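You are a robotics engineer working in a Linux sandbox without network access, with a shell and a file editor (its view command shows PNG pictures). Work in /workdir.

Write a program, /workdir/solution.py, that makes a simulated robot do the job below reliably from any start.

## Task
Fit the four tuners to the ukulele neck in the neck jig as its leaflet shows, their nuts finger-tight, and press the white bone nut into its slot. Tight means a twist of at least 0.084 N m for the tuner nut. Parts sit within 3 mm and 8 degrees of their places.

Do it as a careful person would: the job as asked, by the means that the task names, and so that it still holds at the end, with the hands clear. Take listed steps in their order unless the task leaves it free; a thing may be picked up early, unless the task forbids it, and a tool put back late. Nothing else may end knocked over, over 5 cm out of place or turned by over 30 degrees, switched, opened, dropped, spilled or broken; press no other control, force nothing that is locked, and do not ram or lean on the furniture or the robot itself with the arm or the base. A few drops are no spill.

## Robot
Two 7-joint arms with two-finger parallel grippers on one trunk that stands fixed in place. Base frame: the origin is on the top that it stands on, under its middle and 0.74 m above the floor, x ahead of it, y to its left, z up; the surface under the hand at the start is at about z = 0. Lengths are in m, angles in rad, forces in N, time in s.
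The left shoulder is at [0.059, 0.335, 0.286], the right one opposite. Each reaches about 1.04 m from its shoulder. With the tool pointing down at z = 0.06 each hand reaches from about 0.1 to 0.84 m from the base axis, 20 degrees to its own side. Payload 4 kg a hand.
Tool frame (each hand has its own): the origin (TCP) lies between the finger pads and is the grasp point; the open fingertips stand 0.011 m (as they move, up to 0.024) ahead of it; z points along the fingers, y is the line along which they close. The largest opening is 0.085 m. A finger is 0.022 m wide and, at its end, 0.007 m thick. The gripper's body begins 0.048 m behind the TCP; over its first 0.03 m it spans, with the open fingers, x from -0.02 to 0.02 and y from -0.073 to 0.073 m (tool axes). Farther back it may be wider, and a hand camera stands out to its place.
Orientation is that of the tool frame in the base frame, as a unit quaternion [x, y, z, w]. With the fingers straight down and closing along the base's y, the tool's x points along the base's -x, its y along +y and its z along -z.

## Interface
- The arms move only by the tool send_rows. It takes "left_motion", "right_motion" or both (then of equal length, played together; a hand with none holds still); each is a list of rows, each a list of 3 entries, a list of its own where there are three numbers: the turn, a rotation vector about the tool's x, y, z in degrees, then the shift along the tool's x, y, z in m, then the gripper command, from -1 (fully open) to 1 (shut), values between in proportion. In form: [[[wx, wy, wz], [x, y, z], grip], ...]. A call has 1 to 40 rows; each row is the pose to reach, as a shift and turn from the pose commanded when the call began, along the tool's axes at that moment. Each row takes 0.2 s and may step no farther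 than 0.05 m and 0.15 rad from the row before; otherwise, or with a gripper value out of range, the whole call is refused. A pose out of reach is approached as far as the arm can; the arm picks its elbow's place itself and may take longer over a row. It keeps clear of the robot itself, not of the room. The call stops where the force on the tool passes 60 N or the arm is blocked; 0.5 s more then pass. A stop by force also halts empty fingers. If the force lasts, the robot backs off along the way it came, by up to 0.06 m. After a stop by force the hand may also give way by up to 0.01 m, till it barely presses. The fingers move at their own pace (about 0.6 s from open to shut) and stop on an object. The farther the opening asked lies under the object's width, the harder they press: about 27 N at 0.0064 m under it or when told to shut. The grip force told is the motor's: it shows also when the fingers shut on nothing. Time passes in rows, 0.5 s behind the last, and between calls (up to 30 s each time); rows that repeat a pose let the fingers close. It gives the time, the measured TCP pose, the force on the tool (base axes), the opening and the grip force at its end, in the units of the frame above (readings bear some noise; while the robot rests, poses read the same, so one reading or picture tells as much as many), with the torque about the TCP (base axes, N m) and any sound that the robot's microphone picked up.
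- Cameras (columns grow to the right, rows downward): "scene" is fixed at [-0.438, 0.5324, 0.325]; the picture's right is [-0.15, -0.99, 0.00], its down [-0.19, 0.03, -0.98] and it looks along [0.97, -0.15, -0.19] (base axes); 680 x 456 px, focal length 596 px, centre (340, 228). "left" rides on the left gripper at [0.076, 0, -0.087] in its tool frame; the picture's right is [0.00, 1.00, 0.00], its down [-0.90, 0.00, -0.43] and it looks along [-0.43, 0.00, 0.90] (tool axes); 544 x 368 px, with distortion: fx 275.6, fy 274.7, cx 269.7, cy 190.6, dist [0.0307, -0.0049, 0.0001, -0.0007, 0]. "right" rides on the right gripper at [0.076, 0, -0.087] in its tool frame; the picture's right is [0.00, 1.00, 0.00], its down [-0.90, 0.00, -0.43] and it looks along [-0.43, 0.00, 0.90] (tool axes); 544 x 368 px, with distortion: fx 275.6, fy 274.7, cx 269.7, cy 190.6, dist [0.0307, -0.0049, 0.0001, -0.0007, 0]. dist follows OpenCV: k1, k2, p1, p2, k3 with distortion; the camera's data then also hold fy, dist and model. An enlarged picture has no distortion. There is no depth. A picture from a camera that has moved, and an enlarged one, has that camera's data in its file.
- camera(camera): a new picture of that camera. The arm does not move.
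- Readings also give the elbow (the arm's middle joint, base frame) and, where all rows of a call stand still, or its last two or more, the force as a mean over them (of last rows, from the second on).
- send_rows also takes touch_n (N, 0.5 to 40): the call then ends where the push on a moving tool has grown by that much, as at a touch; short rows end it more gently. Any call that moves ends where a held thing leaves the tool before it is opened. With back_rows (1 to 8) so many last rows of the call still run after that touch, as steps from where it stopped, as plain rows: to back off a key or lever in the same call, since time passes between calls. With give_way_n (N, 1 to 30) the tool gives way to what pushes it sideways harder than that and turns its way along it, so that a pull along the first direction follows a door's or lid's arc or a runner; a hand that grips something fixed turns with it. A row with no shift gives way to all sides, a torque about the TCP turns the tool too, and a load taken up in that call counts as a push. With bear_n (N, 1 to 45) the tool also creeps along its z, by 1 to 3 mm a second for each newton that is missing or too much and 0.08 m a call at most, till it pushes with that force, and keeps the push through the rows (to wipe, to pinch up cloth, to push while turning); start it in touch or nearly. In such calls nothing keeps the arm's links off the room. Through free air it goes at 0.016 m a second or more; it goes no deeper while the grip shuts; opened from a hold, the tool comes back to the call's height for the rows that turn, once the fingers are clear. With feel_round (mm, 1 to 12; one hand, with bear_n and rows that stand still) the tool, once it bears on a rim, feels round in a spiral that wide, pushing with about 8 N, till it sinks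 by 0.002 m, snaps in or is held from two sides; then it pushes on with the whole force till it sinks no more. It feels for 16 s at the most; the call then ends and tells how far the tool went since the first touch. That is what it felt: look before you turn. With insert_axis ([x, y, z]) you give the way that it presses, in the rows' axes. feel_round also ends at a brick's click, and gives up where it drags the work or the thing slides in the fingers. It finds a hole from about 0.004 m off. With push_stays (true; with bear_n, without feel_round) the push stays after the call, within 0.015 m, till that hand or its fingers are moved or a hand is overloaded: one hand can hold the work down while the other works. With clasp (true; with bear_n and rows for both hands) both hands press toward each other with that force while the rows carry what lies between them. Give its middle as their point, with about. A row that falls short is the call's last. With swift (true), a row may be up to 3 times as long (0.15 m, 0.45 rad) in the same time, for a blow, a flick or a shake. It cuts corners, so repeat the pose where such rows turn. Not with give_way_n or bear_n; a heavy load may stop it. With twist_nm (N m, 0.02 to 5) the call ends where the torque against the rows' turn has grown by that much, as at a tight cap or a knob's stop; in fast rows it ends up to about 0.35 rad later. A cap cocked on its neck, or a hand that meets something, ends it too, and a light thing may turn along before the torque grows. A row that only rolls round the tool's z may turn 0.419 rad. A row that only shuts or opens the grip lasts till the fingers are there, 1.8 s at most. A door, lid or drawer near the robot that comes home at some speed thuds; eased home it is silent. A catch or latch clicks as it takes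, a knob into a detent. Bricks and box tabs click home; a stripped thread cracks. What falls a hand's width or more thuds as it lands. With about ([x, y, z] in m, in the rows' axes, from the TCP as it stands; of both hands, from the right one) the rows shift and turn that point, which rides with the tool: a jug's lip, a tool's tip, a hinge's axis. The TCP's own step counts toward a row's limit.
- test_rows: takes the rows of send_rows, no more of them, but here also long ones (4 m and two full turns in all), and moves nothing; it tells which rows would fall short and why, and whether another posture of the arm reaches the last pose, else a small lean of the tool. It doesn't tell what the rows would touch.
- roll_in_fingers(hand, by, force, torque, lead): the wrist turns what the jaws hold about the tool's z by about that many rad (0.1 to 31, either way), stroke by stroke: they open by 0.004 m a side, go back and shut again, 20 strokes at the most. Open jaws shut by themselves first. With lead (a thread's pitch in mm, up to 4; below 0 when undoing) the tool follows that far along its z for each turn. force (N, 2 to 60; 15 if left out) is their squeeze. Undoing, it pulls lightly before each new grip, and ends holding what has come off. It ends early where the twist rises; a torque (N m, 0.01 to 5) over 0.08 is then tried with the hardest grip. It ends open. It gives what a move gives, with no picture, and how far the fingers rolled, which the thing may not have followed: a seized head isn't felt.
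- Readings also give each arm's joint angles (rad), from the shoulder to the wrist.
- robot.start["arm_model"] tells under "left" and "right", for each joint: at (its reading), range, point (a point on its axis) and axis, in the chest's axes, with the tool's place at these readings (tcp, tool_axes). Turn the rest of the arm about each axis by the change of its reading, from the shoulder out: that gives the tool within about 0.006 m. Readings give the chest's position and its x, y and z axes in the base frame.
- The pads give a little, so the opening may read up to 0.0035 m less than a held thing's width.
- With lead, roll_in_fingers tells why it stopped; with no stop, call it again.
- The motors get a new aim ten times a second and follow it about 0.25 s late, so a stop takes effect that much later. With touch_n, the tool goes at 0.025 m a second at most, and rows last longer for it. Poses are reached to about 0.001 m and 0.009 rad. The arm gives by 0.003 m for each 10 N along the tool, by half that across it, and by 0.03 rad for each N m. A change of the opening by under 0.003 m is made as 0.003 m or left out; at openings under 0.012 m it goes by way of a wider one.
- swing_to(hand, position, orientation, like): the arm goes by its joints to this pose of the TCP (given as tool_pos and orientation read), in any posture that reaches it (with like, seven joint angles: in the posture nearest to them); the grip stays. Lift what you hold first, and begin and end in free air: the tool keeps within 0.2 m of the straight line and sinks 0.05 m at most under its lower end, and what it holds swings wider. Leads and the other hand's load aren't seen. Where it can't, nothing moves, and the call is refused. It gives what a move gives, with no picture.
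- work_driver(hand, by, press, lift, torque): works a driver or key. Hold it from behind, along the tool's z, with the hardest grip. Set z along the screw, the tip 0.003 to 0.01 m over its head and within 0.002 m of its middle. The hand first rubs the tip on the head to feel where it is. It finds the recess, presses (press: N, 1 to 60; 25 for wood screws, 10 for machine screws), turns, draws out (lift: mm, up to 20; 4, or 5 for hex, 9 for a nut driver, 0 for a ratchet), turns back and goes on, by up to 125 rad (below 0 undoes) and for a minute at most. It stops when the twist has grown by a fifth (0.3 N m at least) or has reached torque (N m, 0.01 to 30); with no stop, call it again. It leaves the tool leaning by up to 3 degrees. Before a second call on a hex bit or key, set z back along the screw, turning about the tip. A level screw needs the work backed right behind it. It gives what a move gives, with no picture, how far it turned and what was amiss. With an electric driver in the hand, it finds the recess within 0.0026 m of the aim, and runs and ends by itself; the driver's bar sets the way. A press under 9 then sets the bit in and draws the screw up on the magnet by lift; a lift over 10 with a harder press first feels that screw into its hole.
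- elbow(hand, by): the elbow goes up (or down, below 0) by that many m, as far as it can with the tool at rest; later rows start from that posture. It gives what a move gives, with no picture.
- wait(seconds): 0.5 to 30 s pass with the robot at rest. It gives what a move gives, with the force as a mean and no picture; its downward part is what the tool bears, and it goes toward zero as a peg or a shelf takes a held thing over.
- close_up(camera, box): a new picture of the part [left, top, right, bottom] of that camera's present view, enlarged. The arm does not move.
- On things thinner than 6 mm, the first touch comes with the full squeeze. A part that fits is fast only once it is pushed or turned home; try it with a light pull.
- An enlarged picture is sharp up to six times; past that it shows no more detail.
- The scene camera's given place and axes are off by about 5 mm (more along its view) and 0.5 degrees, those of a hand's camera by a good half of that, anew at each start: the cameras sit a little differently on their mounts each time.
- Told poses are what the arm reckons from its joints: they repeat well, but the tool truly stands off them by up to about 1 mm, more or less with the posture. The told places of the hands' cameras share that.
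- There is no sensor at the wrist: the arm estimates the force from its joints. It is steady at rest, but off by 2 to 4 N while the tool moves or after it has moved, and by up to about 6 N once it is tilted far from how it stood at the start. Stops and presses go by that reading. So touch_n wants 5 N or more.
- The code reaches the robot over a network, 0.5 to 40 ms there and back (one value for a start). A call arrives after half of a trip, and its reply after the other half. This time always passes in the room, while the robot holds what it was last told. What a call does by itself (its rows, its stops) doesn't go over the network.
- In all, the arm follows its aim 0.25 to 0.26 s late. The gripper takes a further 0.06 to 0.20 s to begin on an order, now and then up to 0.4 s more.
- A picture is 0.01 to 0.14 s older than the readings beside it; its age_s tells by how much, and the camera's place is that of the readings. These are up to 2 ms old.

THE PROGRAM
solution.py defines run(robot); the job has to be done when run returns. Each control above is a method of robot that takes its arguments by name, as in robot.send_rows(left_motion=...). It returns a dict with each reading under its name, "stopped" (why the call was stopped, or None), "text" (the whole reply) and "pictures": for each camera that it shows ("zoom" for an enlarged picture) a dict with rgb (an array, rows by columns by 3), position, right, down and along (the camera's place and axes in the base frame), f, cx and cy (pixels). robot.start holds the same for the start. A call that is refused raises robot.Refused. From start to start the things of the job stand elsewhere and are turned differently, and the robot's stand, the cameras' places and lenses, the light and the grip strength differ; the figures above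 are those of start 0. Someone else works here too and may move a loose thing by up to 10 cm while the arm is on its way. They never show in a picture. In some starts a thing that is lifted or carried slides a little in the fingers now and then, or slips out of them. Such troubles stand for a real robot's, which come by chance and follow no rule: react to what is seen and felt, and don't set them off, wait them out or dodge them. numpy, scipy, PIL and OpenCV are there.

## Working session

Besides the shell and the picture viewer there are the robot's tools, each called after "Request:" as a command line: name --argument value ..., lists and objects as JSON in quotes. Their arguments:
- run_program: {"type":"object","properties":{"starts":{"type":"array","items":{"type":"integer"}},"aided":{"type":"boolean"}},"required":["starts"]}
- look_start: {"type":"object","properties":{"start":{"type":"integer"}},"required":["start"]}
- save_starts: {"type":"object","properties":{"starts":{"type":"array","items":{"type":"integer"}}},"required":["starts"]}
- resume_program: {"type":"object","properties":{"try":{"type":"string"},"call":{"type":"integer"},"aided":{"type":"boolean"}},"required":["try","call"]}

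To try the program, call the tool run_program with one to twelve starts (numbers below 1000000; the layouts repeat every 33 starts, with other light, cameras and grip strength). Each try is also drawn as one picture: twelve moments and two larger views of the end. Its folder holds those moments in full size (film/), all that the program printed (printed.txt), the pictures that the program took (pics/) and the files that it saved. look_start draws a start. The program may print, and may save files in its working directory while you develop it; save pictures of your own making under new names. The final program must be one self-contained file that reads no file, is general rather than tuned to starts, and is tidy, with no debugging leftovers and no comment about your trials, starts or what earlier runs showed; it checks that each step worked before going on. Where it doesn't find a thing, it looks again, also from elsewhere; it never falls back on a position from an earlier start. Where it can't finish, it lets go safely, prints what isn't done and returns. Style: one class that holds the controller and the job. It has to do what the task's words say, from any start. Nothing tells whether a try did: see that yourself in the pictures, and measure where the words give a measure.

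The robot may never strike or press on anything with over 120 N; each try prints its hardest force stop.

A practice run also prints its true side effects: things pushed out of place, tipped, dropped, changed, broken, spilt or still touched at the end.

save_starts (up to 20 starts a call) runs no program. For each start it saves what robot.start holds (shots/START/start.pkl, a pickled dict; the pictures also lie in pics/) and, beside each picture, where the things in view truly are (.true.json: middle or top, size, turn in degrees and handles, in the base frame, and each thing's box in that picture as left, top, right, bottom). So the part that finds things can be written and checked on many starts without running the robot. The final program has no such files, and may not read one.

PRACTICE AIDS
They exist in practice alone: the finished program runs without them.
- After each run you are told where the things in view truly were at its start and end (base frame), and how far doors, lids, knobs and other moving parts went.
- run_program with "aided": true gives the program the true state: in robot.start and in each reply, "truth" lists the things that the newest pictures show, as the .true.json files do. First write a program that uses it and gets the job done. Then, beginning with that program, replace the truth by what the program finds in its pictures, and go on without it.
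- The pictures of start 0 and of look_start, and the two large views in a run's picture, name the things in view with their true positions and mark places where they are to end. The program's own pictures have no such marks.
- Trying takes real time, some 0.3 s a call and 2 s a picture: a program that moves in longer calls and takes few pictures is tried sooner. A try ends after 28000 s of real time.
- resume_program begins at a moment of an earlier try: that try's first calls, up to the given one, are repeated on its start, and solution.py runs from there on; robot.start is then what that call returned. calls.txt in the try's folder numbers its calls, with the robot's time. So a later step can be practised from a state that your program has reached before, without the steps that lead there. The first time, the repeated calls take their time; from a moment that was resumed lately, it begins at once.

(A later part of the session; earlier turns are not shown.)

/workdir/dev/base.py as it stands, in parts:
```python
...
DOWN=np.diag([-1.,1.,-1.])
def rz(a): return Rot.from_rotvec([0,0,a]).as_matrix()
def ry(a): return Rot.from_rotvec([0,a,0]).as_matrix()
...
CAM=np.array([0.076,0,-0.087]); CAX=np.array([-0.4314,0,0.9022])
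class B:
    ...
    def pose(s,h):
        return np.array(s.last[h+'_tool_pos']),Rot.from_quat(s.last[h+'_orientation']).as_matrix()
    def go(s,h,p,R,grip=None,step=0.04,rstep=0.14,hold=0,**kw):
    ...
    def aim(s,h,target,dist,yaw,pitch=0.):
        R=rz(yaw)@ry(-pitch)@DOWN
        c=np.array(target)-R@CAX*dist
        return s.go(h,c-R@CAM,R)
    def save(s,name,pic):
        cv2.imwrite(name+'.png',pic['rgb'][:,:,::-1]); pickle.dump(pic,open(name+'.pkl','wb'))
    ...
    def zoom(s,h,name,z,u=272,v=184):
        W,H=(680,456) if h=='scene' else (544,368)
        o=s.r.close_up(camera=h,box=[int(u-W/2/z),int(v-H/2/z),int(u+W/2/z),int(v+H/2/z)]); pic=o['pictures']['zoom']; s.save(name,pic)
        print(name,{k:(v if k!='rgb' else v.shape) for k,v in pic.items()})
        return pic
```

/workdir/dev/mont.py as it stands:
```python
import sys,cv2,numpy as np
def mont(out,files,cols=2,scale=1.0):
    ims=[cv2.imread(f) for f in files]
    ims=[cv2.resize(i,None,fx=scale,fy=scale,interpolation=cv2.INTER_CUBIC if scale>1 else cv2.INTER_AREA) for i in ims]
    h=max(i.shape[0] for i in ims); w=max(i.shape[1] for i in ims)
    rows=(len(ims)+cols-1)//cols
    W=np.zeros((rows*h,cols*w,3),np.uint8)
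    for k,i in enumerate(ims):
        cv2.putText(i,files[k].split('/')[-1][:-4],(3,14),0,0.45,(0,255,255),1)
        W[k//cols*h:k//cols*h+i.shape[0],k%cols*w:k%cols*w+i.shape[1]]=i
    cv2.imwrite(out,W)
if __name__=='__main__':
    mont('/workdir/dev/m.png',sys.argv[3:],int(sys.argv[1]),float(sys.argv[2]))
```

View /workdir/dev/m.png

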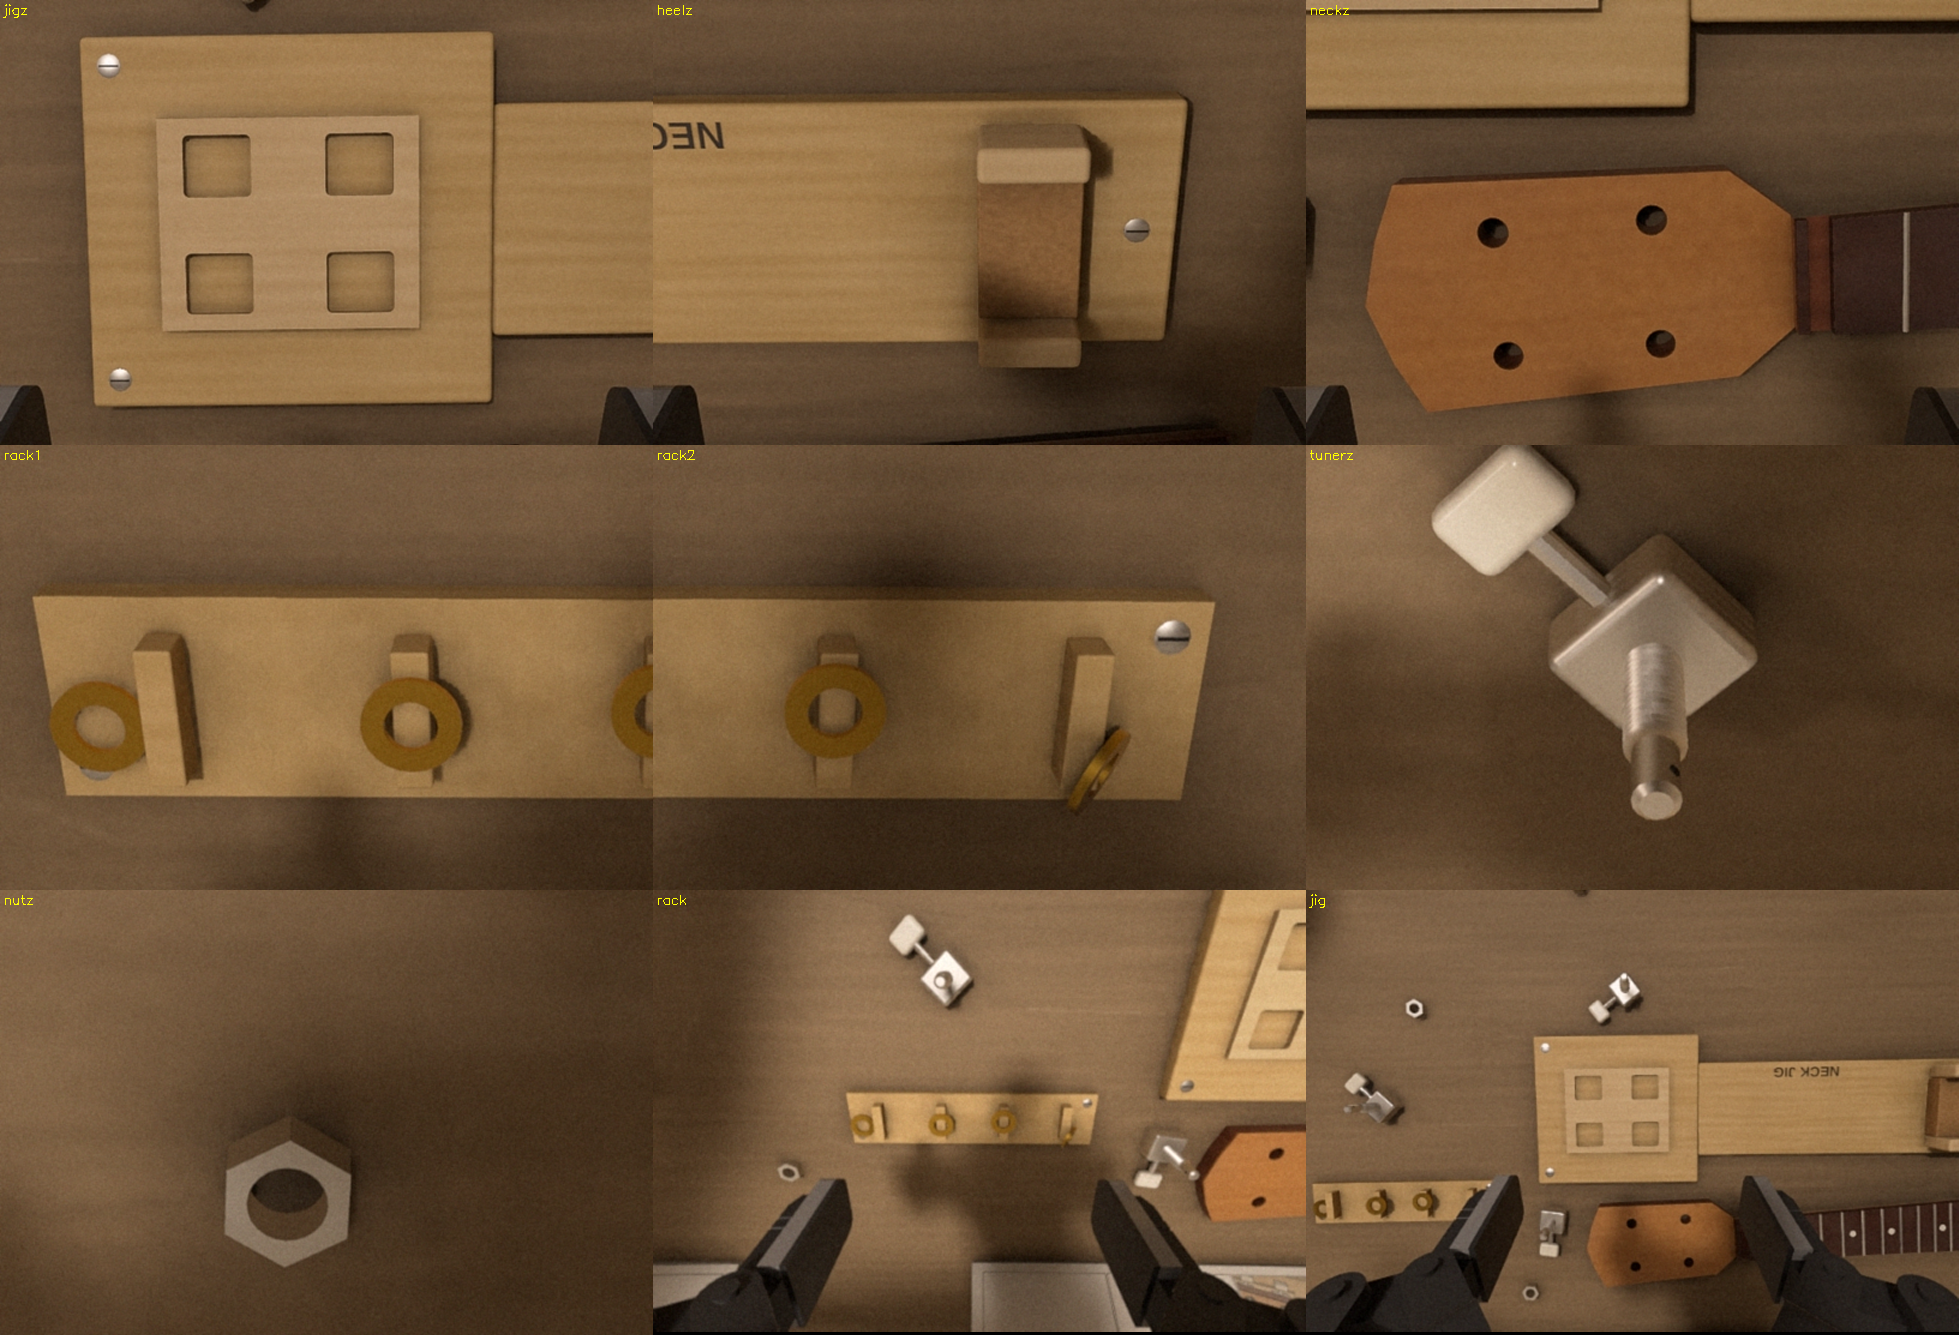

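```bash
cd /workdir; cat > dev/e2.py <<'E'
def run(robot):
    b=B(robot)
    def turnto(h,p,yaws,pitch=0):
        for y in yaws: b.go(h,p,rz(np.radians(y))@ry(-pitch)@DOWN)
    h='left'
    b.go(h,[0.33,0.0,0.12],DOWN)
    o=robot.close_up(camera=h,box=[0,0,544,368]); print(o['text']); b.save('full',o['pictures']['zoom']); print({k:v for k,v in o['pictures']['zoom'].items() if k!='rgb'}, list(o))
    o=robot.close_up(camera=h,box=[200,100,300,300]); print(o['text'],o['pictures']['zoom']['rgb'].shape)
    o=robot.close_up(camera=h,box=[200.3,100.2,290.5,190.4]); print(o['text'],o['pictures']['zoom']['rgb'].shape,{k:v for k,v in o['pictures']['zoom'].items() if k!='rgb'})
    for ax in range(3):
      for d in [0.0002,0.0002,0.0002,0.0005,0.0005,-0.0002,-0.0002,-0.0005,-0.0005,-0.001]:
        v=[0,0,0]; v[ax]=d
        o=robot.send_rows(left_motion=[[[0,0,0],v,-1]]); print(ax,d,o['left_tool_pos'],o['left_orientation'],o['left_contact_force'],o['time']); b.last=o
    o=robot.wait(seconds=2); print(o['left_tool_pos'],o['left_orientation'])
    k=0
    for yaw,z,dx,dy in [(0,.12,0,0),(60,.12,0,0),(120,.12,0,0),(180,.12,0,0),(240,.12,0,0),(240,.07,0,0),(180,.07,0,0),(90,.07,0,0),(0,.07,0,0),(0,.12,0.04,0.04),(0,.12,-0.04,-0.04)]:
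        b.go(h,[0.33+dx,dy,z],rz(np.radians(yaw))@DOWN)
        p,R=b.pose(h); c=R.T@(np.array([0.33,0,0.012])-p)-CAM
        u=270+275*c[1]/(c@CAX); v=190+275*(c@[-0.9022,0,-0.4314])/(c@CAX)
        b.zoom(h,'cal%d'%k,2 if z>.1 else 1.7,u,v); k+=1
        print(b.last['left_joint angles'])
    b.go(h,[0.33,0.15,0.15],DOWN)
    for i,g in enumerate([-1,-0.5,0,0.3,0.5,0.65,0.8,1]):
        o=robot.send_rows(left_motion=[[[0,0,0],[0,0,0],g]]); print(g,o['left_width'],o['left_finger_force'],o['time']); b.last=o
        b.zoom(h,'fin%d'%i,[1.2,1.5,2,3,3,3,3,3][i],272,[214,240,250,260,260,260,260,260][i])
    b.go(h,[0.33,0.15,0.15],DOWN,grip=-1)
    b.aim(h,[0.43,0.04,0.01],0.22,0,np.radians(-25)); b.zoom(h,'n0',2.5)
    b.aim(h,[0.43,0.17,0.01],0.22,0,np.radians(-25)); b.zoom(h,'n1',2)
    b.aim(h,[0.42,0.28,0.01],0.22,0,np.radians(-25)); b.zoom(h,'n2',2)
    b.aim(h,[0.43,0.09,0.01],0.22,0,np.radians(35)); b.zoom(h,'n3',4)
    b.aim(h,[0.42,0.3,0.01],0.22,0,np.radians(20)); b.zoom(h,'n4',2.5)
    b.go(h,[0.35,0.3,0.3],DOWN)
    h='right'
    T=[0.3,-0.217,0.02]
    b.aim(h,T,0.2,0,np.radians(-25)); b.zoom(h,'t0',4)
    b.aim(h,T,0.2,np.radians(-46),np.radians(-10)); b.zoom(h,'t1',4)
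    b.go(h,[0.33,-0.25,0.15],rz(np.radians(-90))@DOWN)
    b.aim(h,T,0.22,np.radians(-46),np.radians(40)); b.zoom(h,'t2',4)
    b.go(h,[0.33,-0.25,0.15],rz(np.radians(-46))@DOWN)
    b.aim(h,[0.4,-0.2,0.01],0.2,np.radians(-90),np.radians(25)); b.zoom(h,'r0',3)
    b.aim(h,[0.4,-0.2,0.01],0.25,0,np.radians(-25)); b.zoom(h,'r1',2.8)
    b.go(h,[0.25,-0.15,0.15],DOWN)
    for y in [0,-45,-90,-135,45,90,135,180]:
        p,R=b.pose(h); R1=rz(np.radians(y))@DOWN
        w=list(np.degrees(Rot.from_matrix(R.T@R1).as_rotvec()))
        o=robot.test_rows(right_motion=[[w,list(R.T@(np.array([0.052,-0.115,0.15])-p)),0.3],[w,list(R.T@(np.array([0.052,-0.115,0.03])-p)),0.3]])
        print(y,o['text'],list(o))
    b.aim(h,[0.054,-0.166,0.005],0.25,np.radians(-135),0); b.zoom(h,'b0',6)
E
cat dev/base.py dev/e2.py > solution.py; sed -i "s/        print(name,{k.*$//" solution.py dev/base.py
```

```text
(no output)
```

Request:
run_program --starts '[6]'

```text
start 6: the program ran to its end; ended at 88 s after 109 calls; force stops 0; side effects: none; picture: runs/005_start6/film.png
truly, at the start (base frame, m): ukulele neck middle [0.43, 0.148, 0.011], turned -86.0 degrees; ukulele tuner middle [0.052, -0.115, 0.021], turned 119.0 degrees; brass tuner washer middle [0.409, -0.137, 0.013], turned -76.0 degrees; ukulele tuner middle [0.431, -0.072, 0.021], turned -98.0 degrees; brass tuner washer middle [0.397, -0.181, 0.015], turned -86.0 degrees; ukulele tuner middle [0.225, -0.011, 0.021], turned -142.0 degrees; brass tuner washer middle [0.4, -0.22, 0.015], turned -90.0 degrees; ukulele tuner middle [0.306, -0.223, 0.021], turned 134.0 degrees; brass tuner washer middle [0.405, -0.272, 0.007], turned -94.0 degrees; tuner nut middle [0.231, -0.18, 0.003], turned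 28.0 degrees; tuner nut middle [0.488, -0.093, 0.003], turned -125.0 degrees; tuner nut middle [0.442, -0.329, 0.003], turned 154.0 degrees; tuner nut middle [0.132, -0.038, 0.003], turned 57.0 degrees; white bone nut middle [0.054, -0.166, 0.005], turned 41.0 degrees; tuner leaflet middle [0.629, 0.01, 0.133], turned -90.0 degrees; maple spacer middle [0.362, -0.45, 0.016], turned -90.0 degrees
truly, at the end (base frame, m): ukulele neck middle [0.43, 0.148, 0.011], turned -86.0 degrees; ukulele tuner middle [0.052, -0.115, 0.021], turned 119.0 degrees; brass tuner washer middle [0.409, -0.137, 0.013], turned -76.0 degrees; ukulele tuner middle [0.431, -0.072, 0.021], turned -98.0 degrees; brass tuner washer middle [0.397, -0.181, 0.015], turned -86.0 degrees; ukulele tuner middle [0.225, -0.011, 0.021], turned -142.0 degrees; brass tuner washer middle [0.4, -0.22, 0.015], turned -90.0 degrees; ukulele tuner middle [0.306, -0.223, 0.021], turned 134.0 degrees; brass tuner washer middle [0.405, -0.272, 0.007], turned -94.0 degrees; tuner nut middle [0.231, -0.18, 0.003], turned 28.0 degrees; tuner nut middle [0.488, -0.093, 0.003], turned -125.0 degrees; tuner nut middle [0.442, -0.329, 0.003], turned 154.0 degrees; tuner nut middle [0.132, -0.038, 0.003], turned 57.0 degrees; white bone nut middle [0.054, -0.166, 0.005], turned 41.0 degrees; tuner leaflet middle [0.629, 0.01, 0.133], turned -90.0 degrees; maple spacer middle [0.278, -0.45, 0.016], turned -90.0 degrees
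 0.0 rad; no clear posture reaches the last pose from here; it does with the tool turned by [-0.192, 0.192, 0.0] rad about the base axes) ['stopped', 'text', 'right hand would fall short', 'pictures']
-45 right hand would fall short: row 2 (row 2: joint 4 at its end (1 is at the shoulder); short by 0.048 m and 0.0 rad; no clear posture reaches the last pose from here; it does with the tool turned by [-0.192, 0.192, 0.0] rad about the base axes) ['stopped', 'text', 'right hand would fall short', 'pictures']
-90 right hand would fall short: row 2 (row 2: joint 4 at its end (1 is at the shoulder); short by 0.048 m and 0.0 rad; no clear posture reaches the last pose from here; it does with the tool turned by [0.0, -0.262, 0.0] rad about the base axes) ['stopped', 'text', 'right hand would fall short', 'pictures']
-135 right hand would fall short: row 2 (row 2: joint 4 at its end (1 is at the shoulder); short by 0.075 m and 0.0 rad; no clear posture reaches the last pose from here; it does with the tool turned by [0.0, -0.262, 0.0] rad about the base axes) ['stopped', 'text', 'right hand would fall short', 'pictures']
45 right hand would fall short: row 2 (row 2: joint 4 at its end (1 is at the shoulder); short by 0.048 m and 0.0 rad; no clear posture reaches the last pose from here; it does with the tool turned by [-0.262, 0.0, 0.0] rad about the base axes) ['stopped', 'text', 'right hand would fall short', 'pictures']
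90 right hand would fall short: row 1, 2 (row 1: joint 1, 7 at its end (1 is at the shoulder); short by 0.013 m and 0.105 rad; no clear posture reaches the last pose from here; it does with the tool turned by [0.0, -0.262, 0.0] rad about the base axes) ['stopped', 'text', 'right hand would fall short', 'pictures']
135 right hand would fall short: row 1, 2 (row 1: joint 1, 7 at its end (1 is at the shoulder); short by 0.047 m and 0.541 rad; no clear posture reaches the last pose from here; it does with the tool turned by [0.0, -0.262, 0.0] rad about the base axes) ['stopped', 'text', 'right hand would fall short', 'pictures']
180 right hand would fall short: row 2 (row 2: joint 4 at its end (1 is at the shoulder); short by 0.076 m and 0.0 rad; no clear posture reaches the last pose from here; it does with the tool turned by [0.0, -0.262, 0.0] rad about the base axes) ['stopped', 'text', 'right hand would fall short', 'pictures']
go right [ 0.0765 -0.1435  0.1436] err [-0.5 -0.7  1.3] [ 0.24 -0.27 -0.18] None F [-0.7, 0.0, 1.2] w 0.0852 t 87.8 []
```

```bash
cd /workdir; cat runs/005*/printed.txt | cut -c1-420
```

```text
go left [0.33 0.   0.12] err [ 0.   0.  -0.2] [ 0.    0.11 -0.11] None F [0.9, 1.8, 0.3] w 0.0852 t 2.1 []
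1.02 times; it has an f, cx and cy of its own
{'position': array([ 0.2553, -0.0007,  0.2059]), 'right': array([-3.1e-03,  1.0e+00, -8.0e-04]), 'down': array([0.9038, 0.0031, 0.428 ]), 'along': array([ 4.280e-01,  6.000e-04, -9.038e-01]), 'f': 280.6, 'cx': 269.2, 'cy': 192.1, 'age_s': 0.1} ['stopped', 'text', '1.02 times; it has an f, cx and cy of its own', 'pictures']
1.86 times; it has an f, cx and cy of its own (371, 544, 3)
4.11 times; it has an f, cx and cy of its own (371, 544, 3) {'position': array([ 0.2554, -0.0007,  0.2059]), 'right': array([-0.0031,  1.    , -0.001 ]), 'down': array([0.9038, 0.0032, 0.428 ]), 'along': array([ 4.280e-01,  4.000e-04, -9.038e-01]), 'f': 1133.6, 'cx': 371.6, 'cy': 371.7, 'age_s': 0.12}
0 0.0002 [0.33, 0.0, 0.1197] [-0.002, 1.0, -0.001, -0.001] [0.9, 1.8, 0.4] 2.8
0 0.0002 [0.33, 0.0, 0.1197] [-0.002, 1.0, -0.001, -0.001] [0.9, 1.7, 0.3] 3.5
0 0.0002 [0.33, 0.0, 0.1197] [-0.002, 1.0, -0.001, -0.001] [0.9, 1.7, 0.3] 4.2
0 0.0005 [0.3289, -0.0002, 0.1195] [-0.001, 1.0, -0.001, -0.001] [1.2, 1.6, 0.6] 5.0
0 0.0005 [0.3292, -0.0003, 0.1197] [-0.002, 1.0, -0.001, -0.001] [1.2, 1.5, 0.6] 5.7
0 -0.0002 [0.3291, -0.0002, 0.1196] [-0.002, 1.0, -0.001, -0.001] [1.2, 1.5, 0.6] 6.3
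0 -0.0002 [0.3291, -0.0003, 0.1196] [-0.002, 1.0, -0.001, -0.001] [1.2, 1.6, 0.6] 7.0
0 -0.0005 [0.3291, -0.0003, 0.1196] [-0.002, 1.0, -0.001, -0.001] [1.2, 1.5, 0.6] 7.8
0 -0.0005 [0.3301, 0.0, 0.1198] [-0.002, 1.0, -0.001, -0.002] [0.2, 1.2, 0.1] 8.4
0 -0.001 [0.3313, -0.0001, 0.1195] [-0.002, 1.0, -0.001, -0.001] [-0.7, 1.1, 0.2] 9.2
1 0.0002 [0.3312, -0.0001, 0.1194] [-0.002, 1.0, -0.001, -0.002] [-0.7, 1.2, 0.2] 9.9
1 0.0002 [0.3312, -0.0002, 0.1195] [-0.002, 1.0, -0.001, -0.001] [-0.7, 1.2, 0.2] 10.6
1 0.0002 [0.3309, 0.0008, 0.1195] [-0.002, 1.0, -0.001, -0.001] [-0.4, 0.6, 0.3] 11.3
1 0.0005 [0.3309, 0.0006, 0.1195] [-0.002, 1.0, -0.001, -0.001] [-0.4, 0.7, 0.3] 12.0
1 0.0005 [0.3311, 0.002, 0.1194] [-0.002, 1.0, -0.001, -0.002] [-0.1, -0.2, 0.1] 12.7
1 -0.0002 [0.3312, 0.0018, 0.1196] [-0.002, 1.0, -0.001, -0.001] [0.0, -0.2, 0.2] 13.4
1 -0.0002 [0.3312, 0.0007, 0.1198] [-0.001, 1.0, -0.001, -0.001] [0.4, 0.1, 0.1] 14.1
1 -0.0005 [0.3312, 0.0009, 0.1196] [-0.002, 1.0, -0.001, -0.002] [0.3, 0.1, 0.1] 14.8
1 -0.0005 [0.331, -0.0004, 0.1195] [-0.001, 1.0, -0.001, -0.001] [0.5, 0.5, 0.3] 15.5
1 -0.001 [0.3311, -0.0009, 0.1197] [-0.002, 1.0, -0.001, -0.001] [0.2, 0.3, 0.4] 16.2
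2 0.0002 [0.3311, -0.0008, 0.1196] [-0.002, 1.0, -0.001, -0.002] [0.2, 0.3, 0.4] 16.9
2 0.0002 [0.3312, -0.0008, 0.1197] [-0.002, 1.0, -0.001, -0.001] [0.3, 0.3, 0.4] 17.6
2 0.0002 [0.3312, -0.0008, 0.1197] [-0.002, 1.0, -0.001, -0.001] [0.2, 0.2, 0.4] 18.3
2 0.0005 [0.3311, -0.0006, 0.1184] [-0.002, 1.0, -0.001, -0.002] [0.1, 0.4, 0.8] 19.0
2 0.0005 [0.3312, -0.0007, 0.1186] [-0.002, 1.0, -0.001, -0.001] [0.1, 0.4, 0.8] 19.7
2 -0.0002 [0.3312, -0.0007, 0.1186] [-0.002, 1.0, -0.001, -0.001] [0.1, 0.4, 0.7] 20.4
2 -0.0002 [0.3311, -0.0007, 0.1186] [-0.002, 1.0, -0.001, -0.001] [0.1, 0.3, 0.7] 21.1
2 -0.0005 [0.3312, -0.0007, 0.1186] [-0.002, 1.0, -0.001, -0.001] [0.1, 0.4, 0.8] 21.8
2 -0.0005 [0.3315, -0.0007, 0.1198] [-0.002, 1.0, -0.001, -0.001] [-0.3, 0.0, -0.3] 22.5
2 -0.001 [0.3313, -0.0007, 0.1207] [-0.002, 1.0, -0.001, -0.001] [-0.2, 0.1, -0.2] 23.2
[0.3312, -0.0007, 0.1206] [-0.002, 1.0, -0.001, -0.001]
go left [0.33 0.   0.12] err [-0.7  0.1  0.1] [ 0.   -0.23  0.34] None F [-0.6, -0.6, -0.5] w 0.0852 t 26.4 []
[0.506, 0.581, -0.555, 1.841, 0.407, 0.831, 1.881]
go left [0.33 0.   0.12] err [0.5 0.2 0. ] [-0.1  -0.06 -0.51] None F [-0.6, 0.1, -1.1] w 0.0852 t 28.5 []
[0.705, 0.529, -0.251, 1.843, 0.18, 0.792, 1.035]
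go left [0.33 0.   0.12] err [-0.6 -0.2 -0.3] [-0.1   0.06  0.51] None F [-0.1, -1.2, 0.3] w 0.0852 t 30.6 []
[0.888, 0.511, 0.01, 1.852, -0.01, 0.78, 0.185]
go left [0.33 0.   0.12] err [0.5 0.1 0.4] [-0.11 -0.23 -0.11] None F [0.3, -0.9, -0.9] w 0.0852 t 32.8 []
[1.101, 0.518, 0.316, 1.859, -0.222, 0.799, -0.67]
go left [0.33 0.   0.12] err [ 0.2 -0.2 -0.1] [-0.27  0.24 -0.41] None F [-1.5, -0.7, -0.7] w 0.0852 t 34.9 []
[1.297, 0.555, 0.593, 1.871, -0.403, 0.834, -1.552]
go left [0.33 0.   0.07] err [-0.1  0.7 -0.6] [0.36 0.07 0.25] None F [-0.6, 1.1, 1.1] w 0.0852 t 35.8 []
[1.237, 0.648, 0.52, 1.911, -0.476, 0.714, -1.475]
go left [0.33 0.   0.07] err [-0.5 -0.7  0.1] [0.   0.11 0.23] None F [0.8, -0.1, -0.6] w 0.0852 t 38.0 []
[1.042, 0.607, 0.225, 1.908, -0.209, 0.649, -0.684]
go left [0.33 0.   0.07] err [ 0.9 -0.3  0.3] [ 0.16 -0.    0.16] None F [0.0, -0.1, 0.0] w 0.0852 t 40.9 []
[0.742, 0.618, -0.202, 1.894, 0.195, 0.648, 0.508]
go left [0.33 0.   0.07] err [-0.6  0.4 -0.1] [ 0.23  0.23 -0.34] None F [0.0, -0.9, -0.6] w 0.0852 t 43.8 []
[0.464, 0.705, -0.621, 1.887, 0.586, 0.738, 1.717]
go left [0.37 0.04 0.12] err [-0.1  0.3  0.3] [0.23 0.   0.11] None F [-0.7, -1.6, -0.8] w 0.0852 t 44.7 []
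[0.271, 0.621, -0.707, 1.843, 0.517, 0.866, 1.915]
go left [ 0.29 -0.04  0.12] err [-0.  -1.2 -0.8] [-0.46 -0.46  0.  ] None F [0.1, 0.3, -1.8] w 0.0852 t 45.8 []
[0.571, 0.642, -0.684, 1.798, 0.52, 0.894, 1.646]
go left [0.33 0.15 0.15] err [ 0.2  0.9 -0.2] [0.34 0.23 0.11] None F [-1.1, -1.1, 0.2] w 0.0852 t 47.4 []
-1 0.0852 0.0 48.1
-0.5 0.0644 0.0 49.0
0 0.0423 0.0 50.1
0.3 0.0292 0.1 51.2
0.5 0.0213 0.1 52.2
0.65 0.0151 0.1 53.1
0.8 0.0088 0.0 54.0
1 0.0 25.4 55.0
go left [0.33 0.15 0.15] err [ 0.2  0.5 -0.6] [0.11 0.23 0.11] None F [-1.3, -1.0, 0.2] w 0.0852 t 56.2 []
go left [0.46  0.04  0.119] err [0.5 0.3 0.3] [0.   0.18 0.  ] None F [-1.3, 1.3, -1.0] w 0.0852 t 57.7 []
go left [0.46  0.17  0.119] err [-1.2  0.3  1.1] [ 0.02 -0.29 -0.11] None F [-0.1, -1.5, -1.0] w 0.0852 t 59.0 []
go left [0.45  0.28  0.119] err [  5.4 -76.6  -0.4] [-0.63 -0.29  0.21] stopped in row 3 (left hand): the arm was blocked (upper arm on something outside); the commanded pose is now the measured one F [-0.1, 0.9, -1.5] w 0.0852 t 60.0 []
go left [0.3506 0.09   0.0905] err [ 0.9  0.1 -0.1] [-0.4   0.09 -0.12] None F [1.1, -1.2, 1.4] w 0.0852 t 63.2 []
go left [0.3641 0.3    0.1083] err [  -6.2 -129.8  -10.2] [-0.15 -8.82 -0.21] None F [-0.5, -1.2, -0.1] w 0.0852 t 67.0 []
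go left [0.35 0.3  0.3 ] err [   4.1 -119.1 -182.5] [ -0.58 -26.13   0.92] stopped in row 2 (left hand): the arm was blocked (forearm on something outside); the commanded pose is now the measured one F [0.2, -2.3, 0.9] w 0.0852 t 68.0 []
go right [ 0.3302 -0.217   0.109 ] err [-0.3 -0.1 -0.2] [-0.05 -0.04  0.22] None F [-0.2, -0.2, -0.4] w 0.0852 t 69.8 []
go right [ 0.3042 -0.2214  0.1138] err [-0.  -0.2 -0.1] [ 0.06  0.07 -0.17] None F [1.3, 0.3, 0.5] w 0.0852 t 71.6 []
go right [ 0.33 -0.25  0.15] err [0.6 0.4 0.7] [-0.24 -0.08  0.16] None F [-0.4, 1.3, 0.2] w 0.0852 t 73.3 []
go right [ 0.2402 -0.155   0.0932] err [ 45.5 -47.3  28.1] [ 7.46 19.19 21.04] None F [0.6, -1.4, 0.4] w 0.0852 t 75.4 []
go right [ 0.33 -0.25  0.15] err [-0.2  0.1  0.4] [-0.02  0.26 -0.1 ] None F [-0.4, -0.6, -0.1] w 0.0852 t 76.8 []
go right [ 0.4    -0.1512  0.0903] err [ -7.5 -13.3   6.6] [-1.02  2.63 -4.59] None F [0.3, -1.8, 0.5] w 0.0852 t 79.0 []
go right [ 0.4297 -0.2     0.149 ] err [0.4 0.1 1. ] [ 0.05  0.07 -0.22] None F [0.0, 1.2, 0.7] w 0.0852 t 81.9 []
go right [ 0.25 -0.15  0.15] err [ 0.4  0.2 -1.1] [ 0.   -0.46  0.34] None F [0.7, 0.5, 0.6] w 0.0852 t 83.6 []
0 right hand would fall short: row 2 (row 2: joint 4 at its end (1 is at the shoulder); short by 0.048 m and 0.0 rad; no clear posture reaches the last pose from here; it does with the tool turned by [-0.192, 0.192, 0.0] rad about the base axes) ['stopped', 'text', 'right hand would fall short', 'pictures']
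-45 right hand would fall short: row 2 (row 2: joint 4 at its end (1 is at the shoulder); short by 0.048 m and 0.0 rad; no clear posture reaches the last pose from here; it does with the tool turned by [-0.192, 0.192, 0.0] rad about the base axes) ['stopped', 'text', 'right hand would fall short', 'pictures']
-90 right hand would fall short: row 2 (row 2: joint 4 at its end (1 is at the shoulder); short by 0.048 m and 0.0 rad; no clear posture reaches the last pose from here; it does with the tool turned by [0.0, -0.262, 0.0] rad about the base axes) ['stopped', 'text', 'right hand would fall short', 'pictures']
-135 right hand would fall short: row 2 (row 2: joint 4 at its end (1 is at the shoulder); short by 0.075 m and 0.0 rad; no clear posture reaches the last pose from here; it does with the tool turned by [0.0, -0.262, 0.0] rad about the base axes) ['stopped', 'text', 'right hand would fall short', 'pictures']
45 right hand would fall short: row 2 (row 2: joint 4 at its end (1 is at the shoulder); short by 0.048 m and 0.0 rad; no clear posture reaches the last pose from here; it does with the tool turned by [-0.262, 0.0, 0.0] rad about the base axes) ['stopped', 'text', 'right hand would fall short', 'pictures']
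90 right hand would fall short: row 1, 2 (row 1: joint 1, 7 at its end (1 is at the shoulder); short by 0.013 m and 0.105 rad; no clear posture reaches the last pose from here; it does with the tool turned by [0.0, -0.262, 0.0] rad about the base axes) ['stopped', 'text', 'right hand would fall short', 'pictures']
135 right hand would fall short: row 1, 2 (row 1: joint 1, 7 at its end (1 is at the shoulder); short by 0.047 m and 0.541 rad; no clear posture reaches the last pose from here; it does with the tool turned by [0.0, -0.262, 0.0] rad about the base axes) ['stopped', 'text', 'right hand would fall short', 'pictures']
180 right hand would fall short: row 2 (row 2: joint 4 at its end (1 is at the shoulder); short by 0.076 m and 0.0 rad; no clear posture reaches the last pose from here; it does with the tool turned by [0.0, -0.262, 0.0] rad about the base axes) ['stopped', 'text', 'right hand would fall short', 'pictures']
go right [ 0.0765 -0.1435  0.1436] err [-0.5 -0.7  1.3] [ 0.24 -0.27 -0.18] None F [-0.7, 0.0, 1.2] w 0.0852 t 87.8 []
```

```bash
cd /workdir/runs/005_start6; python3 ../../dev/mont.py 4 0.9 n0.png n1.png n3.png n4.png t0.png t1.png t2.png r0.png r1.png b0.png fin0.png fin2.png fin4.png fin5.png fin7.png cal5.png
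```

```text
(no output)
```

View /workdir/dev/m.png

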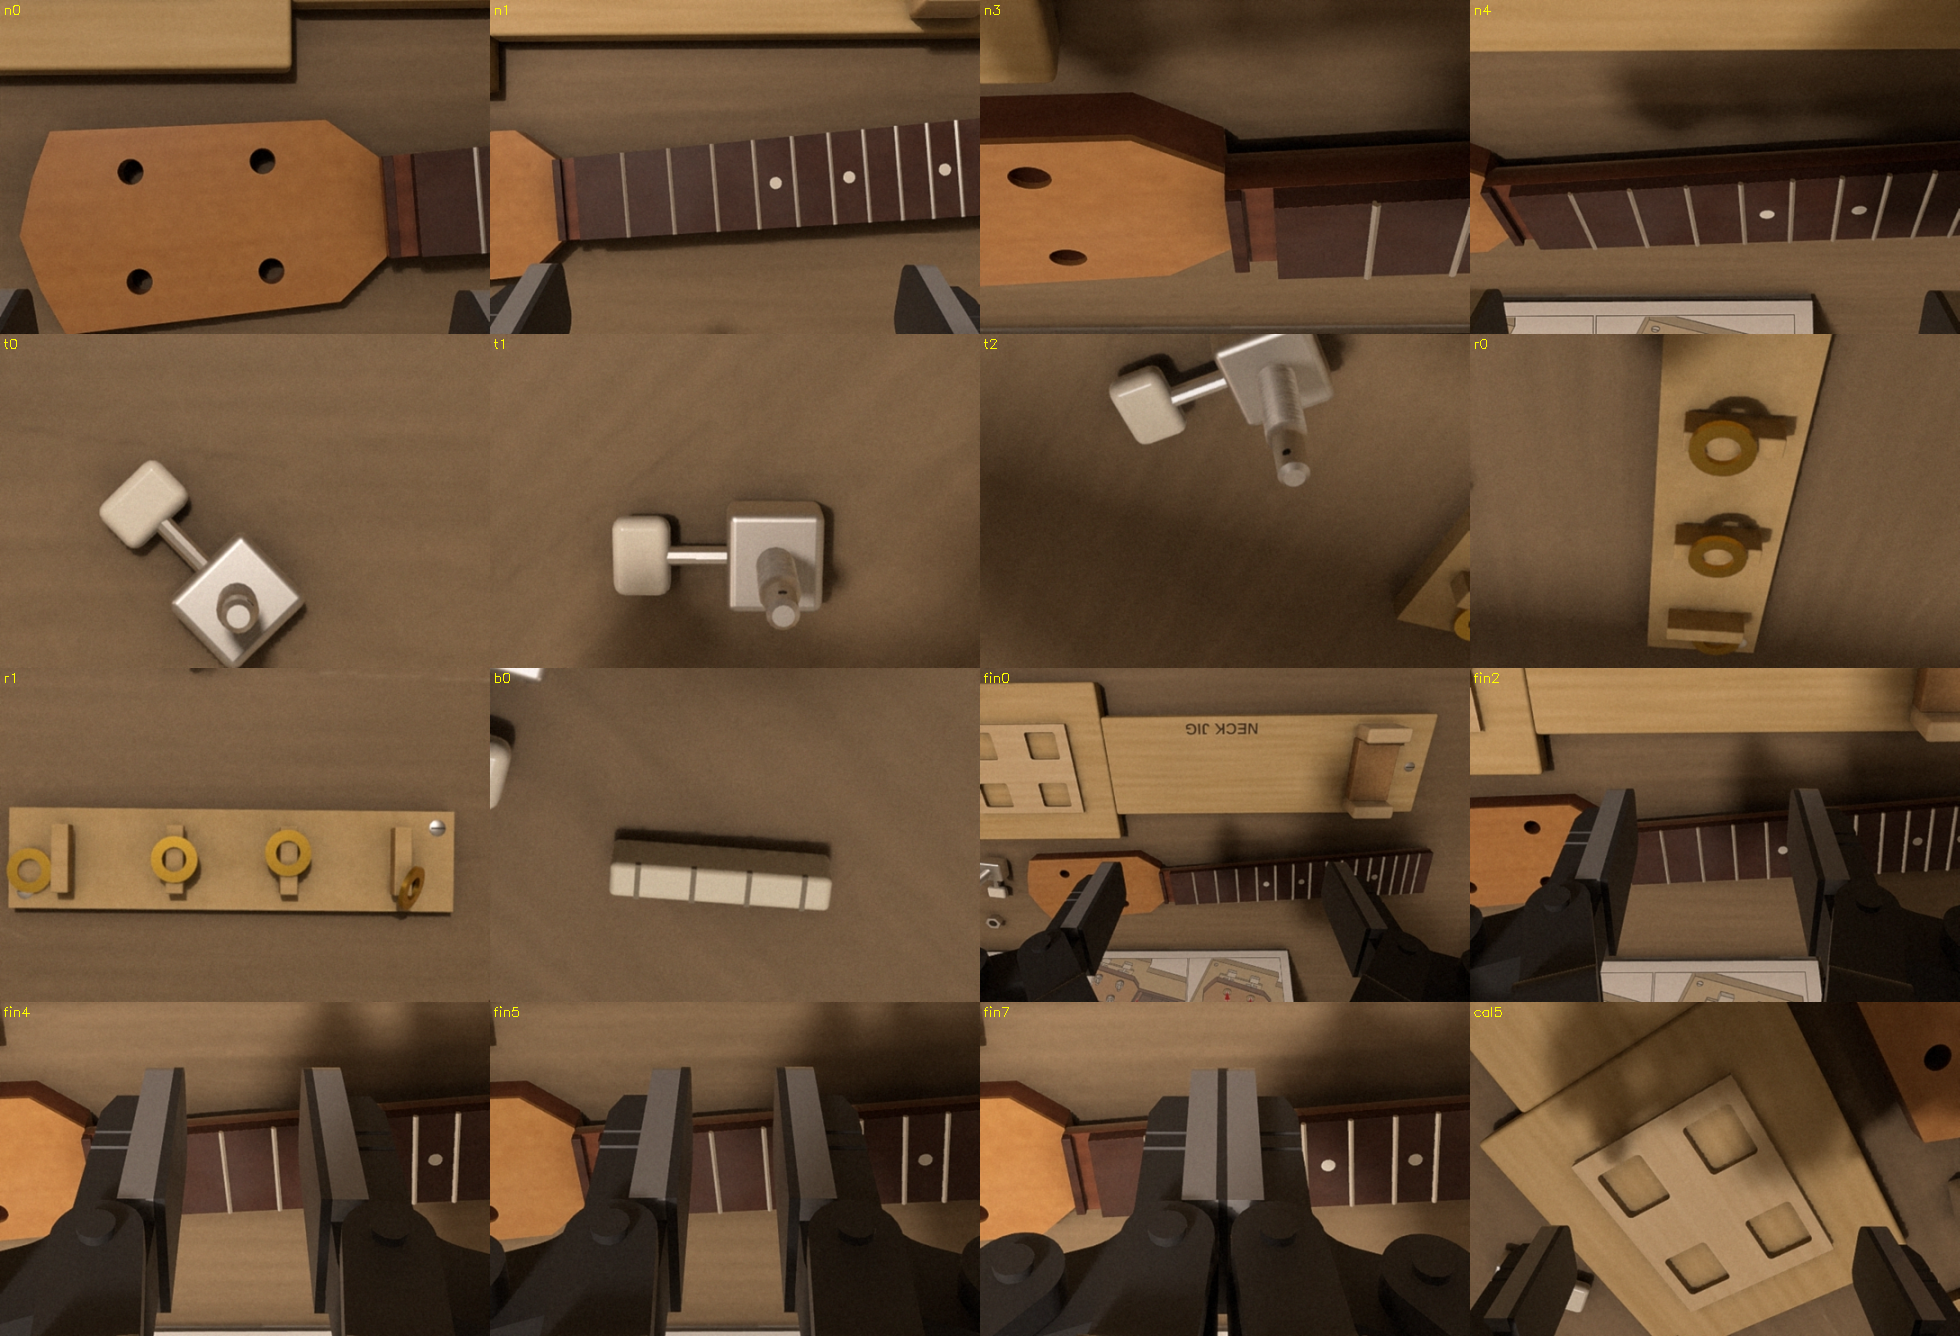

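```bash
cd /workdir; cat > dev/v0.py <<'E'
import numpy as np, cv2, pickle
from scipy.spatial.transform import Rotation as Rot
from scipy.optimize import least_squares
from scipy import ndimage
def load(f,mount=np.zeros(6)):
    p=pickle.load(open(f,'rb'))
    R=Rot.from_matrix(np.array([p['right'],p['down'],p['along']]).T).as_matrix()
    return dict(rgb=p['rgb'],p0=np.array(p['position']),R0=R,f=p['f'],cx=p['cx'],cy=p['cy'],mount=mount)
def cam(v,m=None):
    m=v['mount'] if m is None else m
    return v['p0']+v['R0']@m[:3], v['R0']@Rot.from_rotvec(m[3:6]).as_matrix()
def proj(v,P,m=None):
    p,R=cam(v,m); c=(np.asarray(P)-p)@R
    return np.stack([v['cx']+v['f']*c[...,0]/c[...,2],v['cy']+v['f']*c[...,1]/c[...,2]],-1)
def back(v,uv,z):
    p,R=cam(v); uv=np.asarray(uv,float)
    d=np.stack([(uv[...,0]-v['cx'])/v['f'],(uv[...,1]-v['cy'])/v['f'],np.ones(uv.shape[:-1])],-1)@R.T
    return p+d*((z-p[2])/d[...,2])[...,None]
def ortho(v,c,z,size,res,yaw=0,grid=0.01):
    # picture right = local +x, picture up = local +y
    n=[int(s/res) for s in size]
    X,Y=np.meshgrid((np.arange(n[0])-n[0]//2)*res,-(np.arange(n[1])-n[1]//2)*res)
    co,si=np.cos(yaw),np.sin(yaw)
    P=np.stack([c[0]+co*X-si*Y,c[1]+si*X+co*Y,np.full_like(X,z)],-1)
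    uv=proj(v,P).astype(np.float32)
    im=cv2.remap(v['rgb'][:,:,::-1].copy(),uv[...,0],uv[...,1],cv2.INTER_CUBIC)
    if grid:
        for a in np.arange(-40,41)*grid:
            for b in np.arange(-40,41)*grid:
                cv2.circle(im,(int(round(n[0]//2+a/res)),int(round(n[1]//2-b/res))),2 if a==0 and b==0 else 1,(255,255,0) if (a==0 or b==0) else (255,0,0),-1)
    return im
E
python3 - <<'E'
import sys; sys.path.insert(0,'/workdir/dev')
from v0 import *
d='/workdir/runs/005_start6/'
ims=[ortho(load(d+f'cal{i}.pkl'),(0.33,0.0),0.012,(0.14,0.13),0.00025,np.pi/2) for i in (0,2,3)]
cv2.imwrite('/workdir/dev/m.png',np.hstack(ims))
E
```

```text
(no output)
```

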